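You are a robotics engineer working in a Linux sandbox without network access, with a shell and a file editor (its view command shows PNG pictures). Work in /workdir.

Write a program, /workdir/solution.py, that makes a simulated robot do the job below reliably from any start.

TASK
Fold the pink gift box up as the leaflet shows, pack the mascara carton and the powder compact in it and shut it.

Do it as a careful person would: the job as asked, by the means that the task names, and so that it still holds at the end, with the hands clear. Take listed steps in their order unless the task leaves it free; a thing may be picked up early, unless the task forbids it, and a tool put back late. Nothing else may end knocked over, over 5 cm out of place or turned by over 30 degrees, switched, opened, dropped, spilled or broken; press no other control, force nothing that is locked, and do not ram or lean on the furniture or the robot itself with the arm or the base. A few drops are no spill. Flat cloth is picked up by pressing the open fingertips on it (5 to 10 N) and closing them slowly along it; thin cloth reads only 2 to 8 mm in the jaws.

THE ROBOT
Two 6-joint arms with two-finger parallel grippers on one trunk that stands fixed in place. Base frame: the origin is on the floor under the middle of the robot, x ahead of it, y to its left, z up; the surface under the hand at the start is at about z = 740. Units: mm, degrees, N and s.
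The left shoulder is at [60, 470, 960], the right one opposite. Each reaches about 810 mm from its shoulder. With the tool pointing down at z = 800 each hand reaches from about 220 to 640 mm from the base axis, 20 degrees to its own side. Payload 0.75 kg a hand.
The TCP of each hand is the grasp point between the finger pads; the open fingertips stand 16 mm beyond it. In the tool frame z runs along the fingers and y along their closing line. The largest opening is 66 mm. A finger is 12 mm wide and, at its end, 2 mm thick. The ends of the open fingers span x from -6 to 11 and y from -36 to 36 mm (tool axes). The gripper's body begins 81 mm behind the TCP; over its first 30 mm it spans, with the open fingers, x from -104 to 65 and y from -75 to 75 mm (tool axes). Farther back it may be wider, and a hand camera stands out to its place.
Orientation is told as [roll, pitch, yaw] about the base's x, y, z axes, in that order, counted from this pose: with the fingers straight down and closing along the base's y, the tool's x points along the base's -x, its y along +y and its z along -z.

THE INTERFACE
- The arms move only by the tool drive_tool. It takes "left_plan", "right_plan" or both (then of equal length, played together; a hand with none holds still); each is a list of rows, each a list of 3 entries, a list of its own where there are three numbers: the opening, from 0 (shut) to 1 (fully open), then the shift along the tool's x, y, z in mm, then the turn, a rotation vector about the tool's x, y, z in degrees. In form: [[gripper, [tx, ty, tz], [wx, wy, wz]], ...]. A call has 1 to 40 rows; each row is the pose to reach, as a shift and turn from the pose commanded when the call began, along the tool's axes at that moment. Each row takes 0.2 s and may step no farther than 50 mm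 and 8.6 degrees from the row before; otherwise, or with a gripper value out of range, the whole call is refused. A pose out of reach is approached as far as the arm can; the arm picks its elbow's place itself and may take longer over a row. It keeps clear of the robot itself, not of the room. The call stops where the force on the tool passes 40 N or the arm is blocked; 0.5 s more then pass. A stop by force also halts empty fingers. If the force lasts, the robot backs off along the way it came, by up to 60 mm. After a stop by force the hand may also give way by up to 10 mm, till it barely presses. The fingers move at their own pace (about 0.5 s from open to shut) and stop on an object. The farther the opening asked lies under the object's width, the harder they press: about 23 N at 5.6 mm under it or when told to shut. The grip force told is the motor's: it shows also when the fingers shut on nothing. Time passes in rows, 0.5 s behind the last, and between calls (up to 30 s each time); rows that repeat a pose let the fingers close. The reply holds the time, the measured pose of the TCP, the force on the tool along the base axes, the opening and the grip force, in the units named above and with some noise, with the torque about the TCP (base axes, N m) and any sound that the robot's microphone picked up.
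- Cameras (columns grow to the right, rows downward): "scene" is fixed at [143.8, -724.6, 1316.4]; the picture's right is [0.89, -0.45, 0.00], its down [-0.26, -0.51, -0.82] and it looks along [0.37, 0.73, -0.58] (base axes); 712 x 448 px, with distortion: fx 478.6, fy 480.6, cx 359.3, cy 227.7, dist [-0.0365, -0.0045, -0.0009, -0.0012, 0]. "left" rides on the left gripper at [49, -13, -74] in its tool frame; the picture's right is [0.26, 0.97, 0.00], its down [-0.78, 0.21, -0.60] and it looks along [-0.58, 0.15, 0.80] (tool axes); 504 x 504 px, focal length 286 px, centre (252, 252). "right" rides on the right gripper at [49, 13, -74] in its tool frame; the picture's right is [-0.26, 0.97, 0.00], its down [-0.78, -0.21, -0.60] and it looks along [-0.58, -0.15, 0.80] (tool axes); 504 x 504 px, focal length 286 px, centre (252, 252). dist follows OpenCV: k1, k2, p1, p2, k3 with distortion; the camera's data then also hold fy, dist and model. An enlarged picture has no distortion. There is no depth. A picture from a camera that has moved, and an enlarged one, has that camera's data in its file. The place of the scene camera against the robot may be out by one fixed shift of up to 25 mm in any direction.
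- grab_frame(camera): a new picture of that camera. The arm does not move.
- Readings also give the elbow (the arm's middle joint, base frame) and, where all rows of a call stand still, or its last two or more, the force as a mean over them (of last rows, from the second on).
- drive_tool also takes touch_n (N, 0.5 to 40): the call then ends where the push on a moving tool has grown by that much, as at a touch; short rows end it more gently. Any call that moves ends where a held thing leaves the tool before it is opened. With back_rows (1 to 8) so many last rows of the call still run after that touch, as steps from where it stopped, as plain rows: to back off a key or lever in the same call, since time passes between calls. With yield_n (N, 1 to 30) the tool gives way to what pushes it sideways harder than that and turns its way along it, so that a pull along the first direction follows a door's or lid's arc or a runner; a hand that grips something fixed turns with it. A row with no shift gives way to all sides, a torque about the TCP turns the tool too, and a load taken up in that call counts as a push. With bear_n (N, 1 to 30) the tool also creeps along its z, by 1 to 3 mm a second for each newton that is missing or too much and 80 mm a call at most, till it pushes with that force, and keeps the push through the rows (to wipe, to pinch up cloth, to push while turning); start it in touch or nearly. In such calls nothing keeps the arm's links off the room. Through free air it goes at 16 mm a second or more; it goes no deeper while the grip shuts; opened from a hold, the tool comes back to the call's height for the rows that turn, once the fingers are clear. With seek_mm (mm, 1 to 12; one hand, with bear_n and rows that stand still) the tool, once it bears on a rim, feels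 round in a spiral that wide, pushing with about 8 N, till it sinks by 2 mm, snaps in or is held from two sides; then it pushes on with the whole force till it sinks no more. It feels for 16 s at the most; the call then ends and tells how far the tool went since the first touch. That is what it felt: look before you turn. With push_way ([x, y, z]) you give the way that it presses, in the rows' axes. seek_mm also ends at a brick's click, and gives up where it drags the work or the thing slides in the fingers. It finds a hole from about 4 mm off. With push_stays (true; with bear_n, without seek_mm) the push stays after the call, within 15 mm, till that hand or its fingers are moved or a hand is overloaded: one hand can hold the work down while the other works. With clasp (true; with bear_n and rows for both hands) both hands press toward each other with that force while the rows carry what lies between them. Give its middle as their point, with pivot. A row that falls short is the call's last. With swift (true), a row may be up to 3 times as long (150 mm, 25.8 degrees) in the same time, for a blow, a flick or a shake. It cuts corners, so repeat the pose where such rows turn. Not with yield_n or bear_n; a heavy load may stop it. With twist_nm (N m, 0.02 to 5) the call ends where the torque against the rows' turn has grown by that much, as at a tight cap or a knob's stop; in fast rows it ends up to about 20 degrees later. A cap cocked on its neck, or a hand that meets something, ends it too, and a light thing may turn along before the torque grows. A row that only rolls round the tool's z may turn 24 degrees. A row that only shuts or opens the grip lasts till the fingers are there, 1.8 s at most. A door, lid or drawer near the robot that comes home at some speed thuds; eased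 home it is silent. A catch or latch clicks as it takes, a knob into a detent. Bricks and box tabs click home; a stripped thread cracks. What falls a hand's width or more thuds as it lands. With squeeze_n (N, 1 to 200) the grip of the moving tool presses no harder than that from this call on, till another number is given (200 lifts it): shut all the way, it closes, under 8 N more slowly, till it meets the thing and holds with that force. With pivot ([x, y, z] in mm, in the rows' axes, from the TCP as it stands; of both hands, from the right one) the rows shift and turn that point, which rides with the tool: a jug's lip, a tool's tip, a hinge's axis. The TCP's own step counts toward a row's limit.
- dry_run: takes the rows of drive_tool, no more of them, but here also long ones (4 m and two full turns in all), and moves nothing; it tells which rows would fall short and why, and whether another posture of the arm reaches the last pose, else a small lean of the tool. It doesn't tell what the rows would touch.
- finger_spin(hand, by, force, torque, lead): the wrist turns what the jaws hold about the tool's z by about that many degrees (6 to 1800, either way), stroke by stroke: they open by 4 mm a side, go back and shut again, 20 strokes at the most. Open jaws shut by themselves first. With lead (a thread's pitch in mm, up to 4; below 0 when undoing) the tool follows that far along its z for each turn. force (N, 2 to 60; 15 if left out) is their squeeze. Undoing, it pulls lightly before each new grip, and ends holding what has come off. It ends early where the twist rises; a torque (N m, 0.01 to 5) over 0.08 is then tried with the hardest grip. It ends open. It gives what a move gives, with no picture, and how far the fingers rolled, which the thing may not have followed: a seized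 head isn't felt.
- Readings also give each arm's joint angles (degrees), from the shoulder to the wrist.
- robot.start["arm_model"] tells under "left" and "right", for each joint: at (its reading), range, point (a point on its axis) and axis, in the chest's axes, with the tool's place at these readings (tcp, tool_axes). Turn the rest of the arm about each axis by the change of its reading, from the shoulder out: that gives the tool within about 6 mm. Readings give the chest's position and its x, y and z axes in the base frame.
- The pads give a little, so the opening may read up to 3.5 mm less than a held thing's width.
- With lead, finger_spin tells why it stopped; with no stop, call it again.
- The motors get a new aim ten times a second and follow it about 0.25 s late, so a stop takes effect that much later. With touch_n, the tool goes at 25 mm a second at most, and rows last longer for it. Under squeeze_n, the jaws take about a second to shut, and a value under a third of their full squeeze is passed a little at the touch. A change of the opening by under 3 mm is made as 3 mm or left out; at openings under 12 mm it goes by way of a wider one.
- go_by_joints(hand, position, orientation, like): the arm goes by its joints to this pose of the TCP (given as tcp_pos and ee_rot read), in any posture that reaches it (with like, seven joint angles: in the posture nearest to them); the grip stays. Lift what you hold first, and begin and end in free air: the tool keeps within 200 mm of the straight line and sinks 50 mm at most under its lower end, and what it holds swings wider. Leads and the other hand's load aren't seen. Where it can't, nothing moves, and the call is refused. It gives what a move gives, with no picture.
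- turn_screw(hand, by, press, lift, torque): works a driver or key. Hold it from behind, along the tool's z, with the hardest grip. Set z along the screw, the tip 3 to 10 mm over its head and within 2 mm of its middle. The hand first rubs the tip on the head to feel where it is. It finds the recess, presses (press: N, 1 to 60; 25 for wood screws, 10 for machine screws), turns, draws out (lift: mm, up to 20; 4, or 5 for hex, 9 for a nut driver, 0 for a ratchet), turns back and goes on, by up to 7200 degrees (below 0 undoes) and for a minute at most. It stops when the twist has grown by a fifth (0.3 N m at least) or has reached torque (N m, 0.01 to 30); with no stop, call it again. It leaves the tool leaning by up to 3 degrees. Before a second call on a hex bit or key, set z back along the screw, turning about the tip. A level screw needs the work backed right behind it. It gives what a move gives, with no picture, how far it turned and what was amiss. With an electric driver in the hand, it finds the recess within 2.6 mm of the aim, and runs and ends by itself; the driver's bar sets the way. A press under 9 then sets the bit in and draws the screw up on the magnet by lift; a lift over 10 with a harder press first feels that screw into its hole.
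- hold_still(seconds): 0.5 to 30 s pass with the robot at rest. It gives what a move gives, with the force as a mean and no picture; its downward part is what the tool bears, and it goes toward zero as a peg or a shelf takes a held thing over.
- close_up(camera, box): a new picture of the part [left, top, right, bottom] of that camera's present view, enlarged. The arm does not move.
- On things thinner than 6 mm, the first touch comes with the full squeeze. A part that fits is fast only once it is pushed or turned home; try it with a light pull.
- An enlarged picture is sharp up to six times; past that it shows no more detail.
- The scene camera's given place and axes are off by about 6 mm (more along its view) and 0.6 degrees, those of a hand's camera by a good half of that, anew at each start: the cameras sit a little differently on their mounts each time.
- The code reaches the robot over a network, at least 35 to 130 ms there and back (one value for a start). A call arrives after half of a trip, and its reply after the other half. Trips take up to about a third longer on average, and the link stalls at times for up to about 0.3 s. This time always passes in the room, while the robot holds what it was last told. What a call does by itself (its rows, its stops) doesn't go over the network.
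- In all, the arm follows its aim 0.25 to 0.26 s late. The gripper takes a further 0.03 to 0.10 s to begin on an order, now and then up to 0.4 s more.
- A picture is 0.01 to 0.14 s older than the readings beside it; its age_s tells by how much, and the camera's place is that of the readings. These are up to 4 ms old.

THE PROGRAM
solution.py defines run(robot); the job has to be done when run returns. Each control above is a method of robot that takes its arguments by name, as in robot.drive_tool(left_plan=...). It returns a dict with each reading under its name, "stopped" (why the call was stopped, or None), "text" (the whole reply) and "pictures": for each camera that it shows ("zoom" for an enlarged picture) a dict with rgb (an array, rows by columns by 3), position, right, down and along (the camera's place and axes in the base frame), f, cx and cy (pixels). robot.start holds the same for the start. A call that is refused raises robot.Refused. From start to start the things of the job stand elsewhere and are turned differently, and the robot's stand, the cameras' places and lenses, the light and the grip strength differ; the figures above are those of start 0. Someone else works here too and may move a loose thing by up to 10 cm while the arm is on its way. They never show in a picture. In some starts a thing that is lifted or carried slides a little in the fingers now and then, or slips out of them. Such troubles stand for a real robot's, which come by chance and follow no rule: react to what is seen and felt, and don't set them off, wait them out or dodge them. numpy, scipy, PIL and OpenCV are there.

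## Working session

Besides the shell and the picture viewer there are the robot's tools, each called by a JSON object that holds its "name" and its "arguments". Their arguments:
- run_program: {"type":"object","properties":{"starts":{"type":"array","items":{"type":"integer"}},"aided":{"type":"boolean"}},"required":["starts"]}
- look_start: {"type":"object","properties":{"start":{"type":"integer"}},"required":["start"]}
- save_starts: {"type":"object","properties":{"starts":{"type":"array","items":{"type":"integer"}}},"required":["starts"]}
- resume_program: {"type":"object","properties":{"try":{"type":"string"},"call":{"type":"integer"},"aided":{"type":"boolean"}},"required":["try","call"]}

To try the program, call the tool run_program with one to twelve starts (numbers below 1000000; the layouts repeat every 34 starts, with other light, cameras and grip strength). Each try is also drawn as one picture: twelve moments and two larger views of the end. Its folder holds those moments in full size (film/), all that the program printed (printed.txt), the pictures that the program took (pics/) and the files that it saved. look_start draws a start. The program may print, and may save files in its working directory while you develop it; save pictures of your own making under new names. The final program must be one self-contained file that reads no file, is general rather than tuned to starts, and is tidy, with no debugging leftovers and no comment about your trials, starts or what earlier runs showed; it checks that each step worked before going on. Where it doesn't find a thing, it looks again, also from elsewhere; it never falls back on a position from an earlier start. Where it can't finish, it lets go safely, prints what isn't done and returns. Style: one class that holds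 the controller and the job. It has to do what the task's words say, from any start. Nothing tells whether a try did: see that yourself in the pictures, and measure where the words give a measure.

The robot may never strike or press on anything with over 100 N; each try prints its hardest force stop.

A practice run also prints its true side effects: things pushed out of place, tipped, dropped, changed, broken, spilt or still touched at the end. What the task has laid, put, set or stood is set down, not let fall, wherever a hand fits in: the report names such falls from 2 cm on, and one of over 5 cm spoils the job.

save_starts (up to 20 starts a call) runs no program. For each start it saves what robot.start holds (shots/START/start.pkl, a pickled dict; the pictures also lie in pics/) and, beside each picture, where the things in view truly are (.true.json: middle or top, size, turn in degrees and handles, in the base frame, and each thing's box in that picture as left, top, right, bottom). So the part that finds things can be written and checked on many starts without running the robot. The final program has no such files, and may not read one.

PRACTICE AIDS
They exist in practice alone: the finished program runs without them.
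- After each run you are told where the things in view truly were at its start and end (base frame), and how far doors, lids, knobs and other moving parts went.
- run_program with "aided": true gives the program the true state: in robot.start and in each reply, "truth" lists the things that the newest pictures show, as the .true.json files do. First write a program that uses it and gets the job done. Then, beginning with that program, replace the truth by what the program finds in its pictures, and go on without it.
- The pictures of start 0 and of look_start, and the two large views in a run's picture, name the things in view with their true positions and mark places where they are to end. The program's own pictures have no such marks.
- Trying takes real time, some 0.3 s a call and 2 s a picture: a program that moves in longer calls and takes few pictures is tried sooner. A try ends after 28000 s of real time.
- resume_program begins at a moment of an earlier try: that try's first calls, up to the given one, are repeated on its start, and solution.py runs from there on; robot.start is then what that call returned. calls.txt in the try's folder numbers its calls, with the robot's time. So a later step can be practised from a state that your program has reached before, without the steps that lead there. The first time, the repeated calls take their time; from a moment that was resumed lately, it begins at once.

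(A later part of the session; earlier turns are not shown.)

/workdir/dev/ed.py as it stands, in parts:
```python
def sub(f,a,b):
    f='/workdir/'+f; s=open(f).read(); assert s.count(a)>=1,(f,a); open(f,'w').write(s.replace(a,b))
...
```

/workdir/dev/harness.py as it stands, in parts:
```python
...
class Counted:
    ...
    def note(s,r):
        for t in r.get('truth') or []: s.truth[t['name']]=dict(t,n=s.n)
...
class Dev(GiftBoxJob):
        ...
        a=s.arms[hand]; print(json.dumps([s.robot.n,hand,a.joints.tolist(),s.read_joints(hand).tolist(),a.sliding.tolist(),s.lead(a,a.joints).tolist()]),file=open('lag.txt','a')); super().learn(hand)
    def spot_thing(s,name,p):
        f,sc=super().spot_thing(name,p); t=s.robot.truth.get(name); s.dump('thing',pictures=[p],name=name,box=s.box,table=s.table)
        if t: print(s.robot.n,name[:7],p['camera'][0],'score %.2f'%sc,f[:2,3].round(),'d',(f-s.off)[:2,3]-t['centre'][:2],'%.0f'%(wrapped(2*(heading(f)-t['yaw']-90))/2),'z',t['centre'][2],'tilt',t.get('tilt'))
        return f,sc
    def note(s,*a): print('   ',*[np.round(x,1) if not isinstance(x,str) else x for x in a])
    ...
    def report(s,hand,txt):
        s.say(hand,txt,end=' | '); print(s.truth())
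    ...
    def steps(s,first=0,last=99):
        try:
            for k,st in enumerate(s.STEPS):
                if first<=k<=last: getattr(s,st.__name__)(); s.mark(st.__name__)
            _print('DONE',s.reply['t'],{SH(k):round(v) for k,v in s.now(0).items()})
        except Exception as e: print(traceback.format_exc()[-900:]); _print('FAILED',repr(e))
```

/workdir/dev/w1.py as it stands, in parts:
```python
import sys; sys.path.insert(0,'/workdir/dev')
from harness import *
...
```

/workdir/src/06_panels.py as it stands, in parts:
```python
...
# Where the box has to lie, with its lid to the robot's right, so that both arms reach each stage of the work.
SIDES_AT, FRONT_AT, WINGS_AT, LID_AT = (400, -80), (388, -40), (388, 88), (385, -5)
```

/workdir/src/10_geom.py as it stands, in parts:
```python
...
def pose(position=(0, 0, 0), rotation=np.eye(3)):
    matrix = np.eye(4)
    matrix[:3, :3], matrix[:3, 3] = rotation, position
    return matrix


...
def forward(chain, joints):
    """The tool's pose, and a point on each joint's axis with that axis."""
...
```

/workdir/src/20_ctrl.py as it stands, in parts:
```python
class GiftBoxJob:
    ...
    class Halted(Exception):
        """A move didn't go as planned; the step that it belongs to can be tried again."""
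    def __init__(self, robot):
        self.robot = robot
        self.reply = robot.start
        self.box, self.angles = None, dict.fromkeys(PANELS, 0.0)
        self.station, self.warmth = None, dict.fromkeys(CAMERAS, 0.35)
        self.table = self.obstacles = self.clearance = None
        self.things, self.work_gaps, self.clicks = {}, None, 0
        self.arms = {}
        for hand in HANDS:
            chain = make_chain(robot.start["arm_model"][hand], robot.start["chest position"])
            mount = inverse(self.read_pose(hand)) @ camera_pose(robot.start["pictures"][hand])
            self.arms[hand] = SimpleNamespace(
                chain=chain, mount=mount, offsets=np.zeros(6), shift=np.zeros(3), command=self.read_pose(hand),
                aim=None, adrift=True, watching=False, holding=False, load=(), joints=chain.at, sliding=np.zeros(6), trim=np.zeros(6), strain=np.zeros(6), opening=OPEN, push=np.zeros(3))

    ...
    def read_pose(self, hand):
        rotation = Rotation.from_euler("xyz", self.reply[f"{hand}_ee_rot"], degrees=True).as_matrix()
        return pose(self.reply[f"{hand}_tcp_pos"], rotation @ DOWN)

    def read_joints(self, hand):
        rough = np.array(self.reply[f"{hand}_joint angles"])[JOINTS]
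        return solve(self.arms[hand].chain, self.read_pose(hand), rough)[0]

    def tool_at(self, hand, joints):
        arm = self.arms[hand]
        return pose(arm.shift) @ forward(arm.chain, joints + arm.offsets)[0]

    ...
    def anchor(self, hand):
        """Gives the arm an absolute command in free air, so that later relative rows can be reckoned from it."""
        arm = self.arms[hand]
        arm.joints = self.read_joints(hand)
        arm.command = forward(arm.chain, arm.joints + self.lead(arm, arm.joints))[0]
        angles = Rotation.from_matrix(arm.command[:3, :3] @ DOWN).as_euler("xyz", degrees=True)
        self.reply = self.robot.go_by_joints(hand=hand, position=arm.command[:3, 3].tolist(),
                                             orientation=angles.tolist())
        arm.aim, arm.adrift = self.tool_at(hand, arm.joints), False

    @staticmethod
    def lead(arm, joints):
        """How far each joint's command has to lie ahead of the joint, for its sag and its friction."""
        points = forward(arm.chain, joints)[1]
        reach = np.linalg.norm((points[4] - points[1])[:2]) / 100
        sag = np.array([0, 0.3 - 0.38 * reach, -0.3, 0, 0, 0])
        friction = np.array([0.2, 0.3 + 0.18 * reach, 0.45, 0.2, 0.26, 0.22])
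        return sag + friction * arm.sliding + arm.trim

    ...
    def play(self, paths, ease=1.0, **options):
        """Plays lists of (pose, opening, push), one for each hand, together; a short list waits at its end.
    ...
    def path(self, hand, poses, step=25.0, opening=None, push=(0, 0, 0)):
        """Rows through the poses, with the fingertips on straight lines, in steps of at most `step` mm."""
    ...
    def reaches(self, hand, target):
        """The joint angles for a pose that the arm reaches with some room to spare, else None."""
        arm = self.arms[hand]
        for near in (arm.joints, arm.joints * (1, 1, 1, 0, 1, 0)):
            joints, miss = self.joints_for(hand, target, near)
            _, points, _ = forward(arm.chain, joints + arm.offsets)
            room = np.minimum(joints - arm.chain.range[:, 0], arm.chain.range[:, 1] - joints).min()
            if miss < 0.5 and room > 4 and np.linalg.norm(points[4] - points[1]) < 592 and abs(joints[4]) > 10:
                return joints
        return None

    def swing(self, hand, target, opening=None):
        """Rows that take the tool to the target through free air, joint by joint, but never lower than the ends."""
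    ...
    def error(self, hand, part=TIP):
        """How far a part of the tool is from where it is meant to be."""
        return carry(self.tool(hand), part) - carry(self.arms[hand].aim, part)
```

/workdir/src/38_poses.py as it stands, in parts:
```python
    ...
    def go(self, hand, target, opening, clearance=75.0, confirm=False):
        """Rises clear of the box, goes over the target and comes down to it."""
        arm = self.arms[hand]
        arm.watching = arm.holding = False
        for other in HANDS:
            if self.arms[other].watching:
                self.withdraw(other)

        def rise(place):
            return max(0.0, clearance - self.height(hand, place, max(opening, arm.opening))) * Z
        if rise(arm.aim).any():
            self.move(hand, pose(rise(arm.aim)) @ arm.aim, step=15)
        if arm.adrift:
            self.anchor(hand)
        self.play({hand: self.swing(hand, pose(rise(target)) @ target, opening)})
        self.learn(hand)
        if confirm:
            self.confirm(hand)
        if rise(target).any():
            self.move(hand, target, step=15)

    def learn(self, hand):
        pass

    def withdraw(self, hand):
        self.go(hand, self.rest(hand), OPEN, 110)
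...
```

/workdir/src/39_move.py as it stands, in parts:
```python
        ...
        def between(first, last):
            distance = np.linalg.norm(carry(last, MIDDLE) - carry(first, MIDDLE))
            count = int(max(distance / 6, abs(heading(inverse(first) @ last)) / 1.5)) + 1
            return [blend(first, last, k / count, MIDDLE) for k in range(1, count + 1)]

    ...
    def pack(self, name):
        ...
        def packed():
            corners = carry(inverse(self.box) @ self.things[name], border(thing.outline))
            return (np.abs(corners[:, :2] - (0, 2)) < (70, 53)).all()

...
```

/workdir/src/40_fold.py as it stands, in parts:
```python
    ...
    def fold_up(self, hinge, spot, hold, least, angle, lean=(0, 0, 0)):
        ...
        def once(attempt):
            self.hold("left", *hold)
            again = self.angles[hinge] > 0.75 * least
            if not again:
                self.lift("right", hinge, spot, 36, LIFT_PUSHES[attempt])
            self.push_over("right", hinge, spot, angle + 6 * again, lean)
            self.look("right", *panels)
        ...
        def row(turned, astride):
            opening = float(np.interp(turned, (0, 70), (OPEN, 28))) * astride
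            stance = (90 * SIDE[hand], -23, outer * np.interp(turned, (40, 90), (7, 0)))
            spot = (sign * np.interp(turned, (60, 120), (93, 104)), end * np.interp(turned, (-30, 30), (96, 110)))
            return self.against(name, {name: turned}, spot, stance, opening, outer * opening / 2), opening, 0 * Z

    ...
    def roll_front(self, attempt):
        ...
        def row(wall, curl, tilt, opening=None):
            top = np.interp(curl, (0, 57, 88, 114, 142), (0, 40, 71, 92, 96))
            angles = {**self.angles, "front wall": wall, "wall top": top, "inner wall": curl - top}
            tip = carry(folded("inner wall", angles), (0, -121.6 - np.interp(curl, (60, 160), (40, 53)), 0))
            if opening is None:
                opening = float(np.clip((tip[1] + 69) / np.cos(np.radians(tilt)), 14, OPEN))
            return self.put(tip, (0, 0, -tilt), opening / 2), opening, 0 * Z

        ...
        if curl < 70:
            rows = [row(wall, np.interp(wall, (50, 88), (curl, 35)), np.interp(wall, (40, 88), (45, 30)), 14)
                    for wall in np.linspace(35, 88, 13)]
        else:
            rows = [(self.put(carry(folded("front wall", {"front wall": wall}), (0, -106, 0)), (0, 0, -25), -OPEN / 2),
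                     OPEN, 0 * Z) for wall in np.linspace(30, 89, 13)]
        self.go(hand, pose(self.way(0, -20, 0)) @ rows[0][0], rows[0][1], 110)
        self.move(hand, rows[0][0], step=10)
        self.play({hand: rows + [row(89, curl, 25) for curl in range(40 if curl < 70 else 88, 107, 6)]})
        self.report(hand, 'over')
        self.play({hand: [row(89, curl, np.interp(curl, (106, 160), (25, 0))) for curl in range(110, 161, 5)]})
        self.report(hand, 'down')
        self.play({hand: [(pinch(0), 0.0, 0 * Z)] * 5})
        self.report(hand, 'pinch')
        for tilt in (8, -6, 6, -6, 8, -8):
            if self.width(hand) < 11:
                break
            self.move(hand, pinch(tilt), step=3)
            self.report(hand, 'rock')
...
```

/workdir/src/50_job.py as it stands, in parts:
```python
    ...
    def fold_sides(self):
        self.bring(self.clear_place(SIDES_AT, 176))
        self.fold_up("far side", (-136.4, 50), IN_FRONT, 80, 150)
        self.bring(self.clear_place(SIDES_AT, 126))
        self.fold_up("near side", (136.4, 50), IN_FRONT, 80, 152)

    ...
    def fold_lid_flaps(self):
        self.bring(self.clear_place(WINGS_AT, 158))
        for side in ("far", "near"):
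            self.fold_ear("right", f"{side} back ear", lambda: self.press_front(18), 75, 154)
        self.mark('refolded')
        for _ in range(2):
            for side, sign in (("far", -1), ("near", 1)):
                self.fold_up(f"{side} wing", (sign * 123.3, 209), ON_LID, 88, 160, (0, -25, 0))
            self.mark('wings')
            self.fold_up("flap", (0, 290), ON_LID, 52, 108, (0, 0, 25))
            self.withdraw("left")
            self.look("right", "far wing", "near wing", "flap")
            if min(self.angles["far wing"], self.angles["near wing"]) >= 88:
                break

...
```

```bash
cd /workdir; cat > /tmp/e.py <<'E'
import sys; sys.path.insert(0,'/workdir/dev')
from ed import *
sub('src/06_panels.py','(400, -80), (388, -40)','(397, -80), (388, -40)')
sub('src/20_ctrl.py','room > 4 and np.linalg.norm(points[4] - points[1]) < 592','room > 3 and np.linalg.norm(points[4] - points[1]) < 596')
sub('src/20_ctrl.py','''        arm.joints = self.read_joints(hand)
        arm.command = forward(arm.chain, arm.joints + self.lead(arm, arm.joints))[0]
        angles = Rotation.from_matrix(arm.command[:3, :3] @ DOWN).as_euler("xyz", degrees=True)
        self.reply = self.robot.go_by_joints(hand=hand, position=arm.command[:3, 3].tolist(),
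                                             orientation=angles.tolist())
        arm.aim, arm.adrift = self.tool_at(hand, arm.joints), False
''','''        joints = self.read_joints(hand)
        command = forward(arm.chain, joints + self.lead(arm, joints))[0]
        angles = Rotation.from_matrix(command[:3, :3] @ DOWN).as_euler("xyz", degrees=True)
        with suppress(self.robot.Refused):
            self.reply = self.robot.go_by_joints(hand=hand, position=command[:3, 3].tolist(),
                                                 orientation=angles.tolist())
            arm.joints, arm.command, arm.aim, arm.adrift = joints, command, self.tool_at(hand, joints), False
''')
sub('src/20_ctrl.py','''aim=None, adrift=True''','''aim=self.read_pose(hand), adrift=True''')
sub('src/38_poses.py','''        if arm.adrift:
            self.anchor(hand)
        self.play({hand: self.swing(hand, pose(rise(target)) @ target, opening)})
        self.learn(hand)
''','''        for _ in range(2):
            if arm.adrift:
                self.anchor(hand)
            self.play({hand: self.swing(hand, pose(rise(target)) @ target, opening)})
            if np.linalg.norm(self.error(hand)) < 6:
                break
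            self.note("adrift", self.error(hand))
            arm.adrift = True
''')
sub('src/38_poses.py','''    def learn(self, hand):
        pass

''','')
between('dev/harness.py','    def learn','    def spot_thing','')
sub('src/50_job.py','IN_FRONT, 80, 150)','IN_FRONT, 88, 157)')
sub('src/50_job.py','IN_FRONT, 80, 152)','IN_FRONT, 88, 157)')
sub('src/40_fold.py','angle + 6 * again, lean','angle + 5 * again, lean')
sub('src/39_move.py','''            return (np.abs(corners[:, :2] - (0, 2)) < (70, 53)).all()''','''            return (np.abs(corners[:, :2] - (0, 2)) < (76, 62)).all()''')
sub('src/40_fold.py','''        self.play({hand: rows + [row(89, curl, 25) for curl in range(40 if curl < 70 else 88, 107, 6)]})
        self.report(hand, 'over')
''','''        rows += [row(89, curl, 25) for curl in range(40 if curl < 70 else 88, 107, 6)]
        self.play({hand: rows})
        self.report(hand, 'over')
        if self.error(hand)[2] > 15:
            self.play({hand: rows[::-1]})
            raise self.Halted("the inner wall doesn't roll over the ears")
''')
E
python3 /tmp/e.py; grep -h " l over tip -\?[0-9]," runs/049*/log.txt runs/05*/log.txt | cut -c1-120; cat > solution.py <<'E'
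import sys; sys.path.insert(0,'/workdir/dev')
from harness import *
def run(robot): Dev(Counted(robot)).steps(0,9)
E
cd dev; python3 p5.py 038_start22 9 2>&1 | tail -30
```

```text
404 l over tip -1,-43,42 err -1,3,5 F 2,-5,5 w 50 | ffe=90 fw=90 iw=13 nfe=90 ns=89 wt=86 box 386,-40,180 d=-0,2,-0.9 
283 l over tip -1,-45,44 err -1,1,6 F 4,-6,7 w 52 | ffe=90 fw=90 iw=29 nfe=90 wt=69 box 390,-37,180 d=-0,-0,-0.5 
326 l over tip -2,-43,46 err -2,3,8 F 0,0,6 w 53 | ffe=90 fw=90 iw=24 nfe=90 wt=70 box 384,-37,180 d=1,0,-0.2 
266 l over tip -3,-42,44 err -3,3,6 F 1,-2,7 w 53 | ffe=90 fw=90 iw=26 nfe=90 wt=70 box 385,-38,181 d=-0,2,0.4 
446 l over tip -2,-43,45 err -2,2,7 F 5,-8,7 w 51 | ffe=90 fs=89 fw=90 iw=12 nfe=90 ns=89 wt=82 box 386,-37,179 d=1,1,-0
321 l over tip -2,-44,45 err -2,1,8 F 2,-4,8 w 50 | ffe=90 fs=89 fw=90 iw=12 nfe=90 wt=82 box 385,-36,180 d=-2,0,0.8 
335 l over tip -4,-44,47 err -4,2,9 F 0,-5,10 w 51 | ffe=90 fs=89 fw=90 iw=13 nfe=90 ns=89 wt=79 box 385,-38,182 d=2,-0,
404 l over tip -4,-44,46 err -4,2,9 F 2,-7,9 w 50 | ffe=96 fs=88 fw=91 iw=13 nfe=95 wt=78 box 386,-40,179 d=-1,-0,-1.2 
336 l over tip -2,-44,46 err -2,2,8 F 1,-6,10 w 51 | ffe=90 fw=90 iw=12 nfe=90 ns=89 wt=81 box 383,-37,180 d=0,-0,-0.2 
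312 l over tip -2,-43,47 err -2,2,10 F 6,-9,12 w 50 | ffe=96 fw=91 iw=26 nfe=97 wt=66 box 382,-40,181 d=1,0,0.2 
348 l over tip -3,-45,44 err -3,0,7 F 1,-5,8 w 50 | ffe=92 fw=90 iw=70 nfe=92 box 380,-38,183 d=0,-2,0.4 
382 l over tip -2,-45,40 err -2,1,3 F 0,-4,4 w 51 | ffe=92 fw=90 wt=33 box 378,-38,183 d=1,-1,-0.8 
457 l over tip -2,-46,41 err -2,-0,4 F 0,-1,4 w 50 | fw=88 nfe=90 wt=33 box 388,-38,182 d=1,-0,0.4 
319 l over tip -4,-44,46 err -4,2,8 F 3,-6,7 w 50 | ffe=90 fs=89 fw=90 iw=14 nfe=90 ns=89 wt=79 box 380,-35,181 d=2,1,0.
353 l over tip -3,-44,47 err -3,2,9 F 3,-8,10 w 50 | ffe=95 fs=87 fw=90 iw=16 nfe=90 wt=75 box 386,-39,179 d=-2,-1,-0.2 
330 l over tip -1,-34,67 err -1,12,30 F 9,-9,22 w 50 | ffe=135 fs=70 fw=100 iw=9 nfe=146 ns=74 wt=44 box 383,-40,179 d=0
373 l over tip 0,-42,46 err 0,4,8 F 3,-3,6 w 52 | fs=89 fw=75 wt=91 box 384,-73,180 d=1,18,-0.4 
411 l over tip -1,-41,46 err -1,5,8 F -2,2,6 w 51 | ffe=94 fs=86 fw=75 iw=68 nfe=90 ns=87 wt=42 box 379,-67,181 d=-0,13,
306 l over tip -1,-43,44 err -1,3,6 F 5,-7,6 w 52 | ffe=90 fs=89 fw=90 iw=12 nfe=90 wt=84 box 380,-34,180 d=1,2,-0.4 
see near side near front ear near back ear hands=27[  7. -39. 104.]
== fold_sides 667 
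drag {'r': (0, 30)} 397,-80,180 > 388,-40,180
over platform=43r[88 66 19][ 52.  26. 121.  37.  14. 109.]
over platform=43l[ 88 -66  19][ 59.  34. 104.  17.  19. 136.]
== fold_ears 1308 
== wall 1512 
down hands=26[-33.  19. 104.]
slid hands=30[-33.  16. 104.]
== rolled 1699 
== fold_front 1794 
== refolded 1880 
lifted hands=18[-33. 164. 102.]
over hands=19[-33. 164. 102.]
see far wing hands=26[-33. 164. 102.]
lifted hands=17[ 69. 130.  92.] platform=39r[ 95 209   3][ 58.  32. 107.  -7.  39. 153.]
over hands=17[ 75. 130.  92.] platform=35r[ 94 209  24][ 60.  28. 109. -14.  39. 161.]
see near wing jstep=-1r hands=30[  7. 161. 108.]
== wings 2262 
lifted hands=23[-33. 161. 108.]
over hands=22[ -6. 164. 102.]
see flap hands=22[ -6. 164. 102.]
== fold_lid_flaps 2497 
near mascara carton 1 [0. 0.] 0.0 (0, 0, 0)
near powder compact 1 [0. 0.] 0 (60, 0, 0)
== pack_both 2647 
== raised 2939 
== shut 3174 
DONE 0.0 {}
14.12108039855957 {'mascara carton': array([388.,  57.]), 'powder compact': array([388., 106.])}
```

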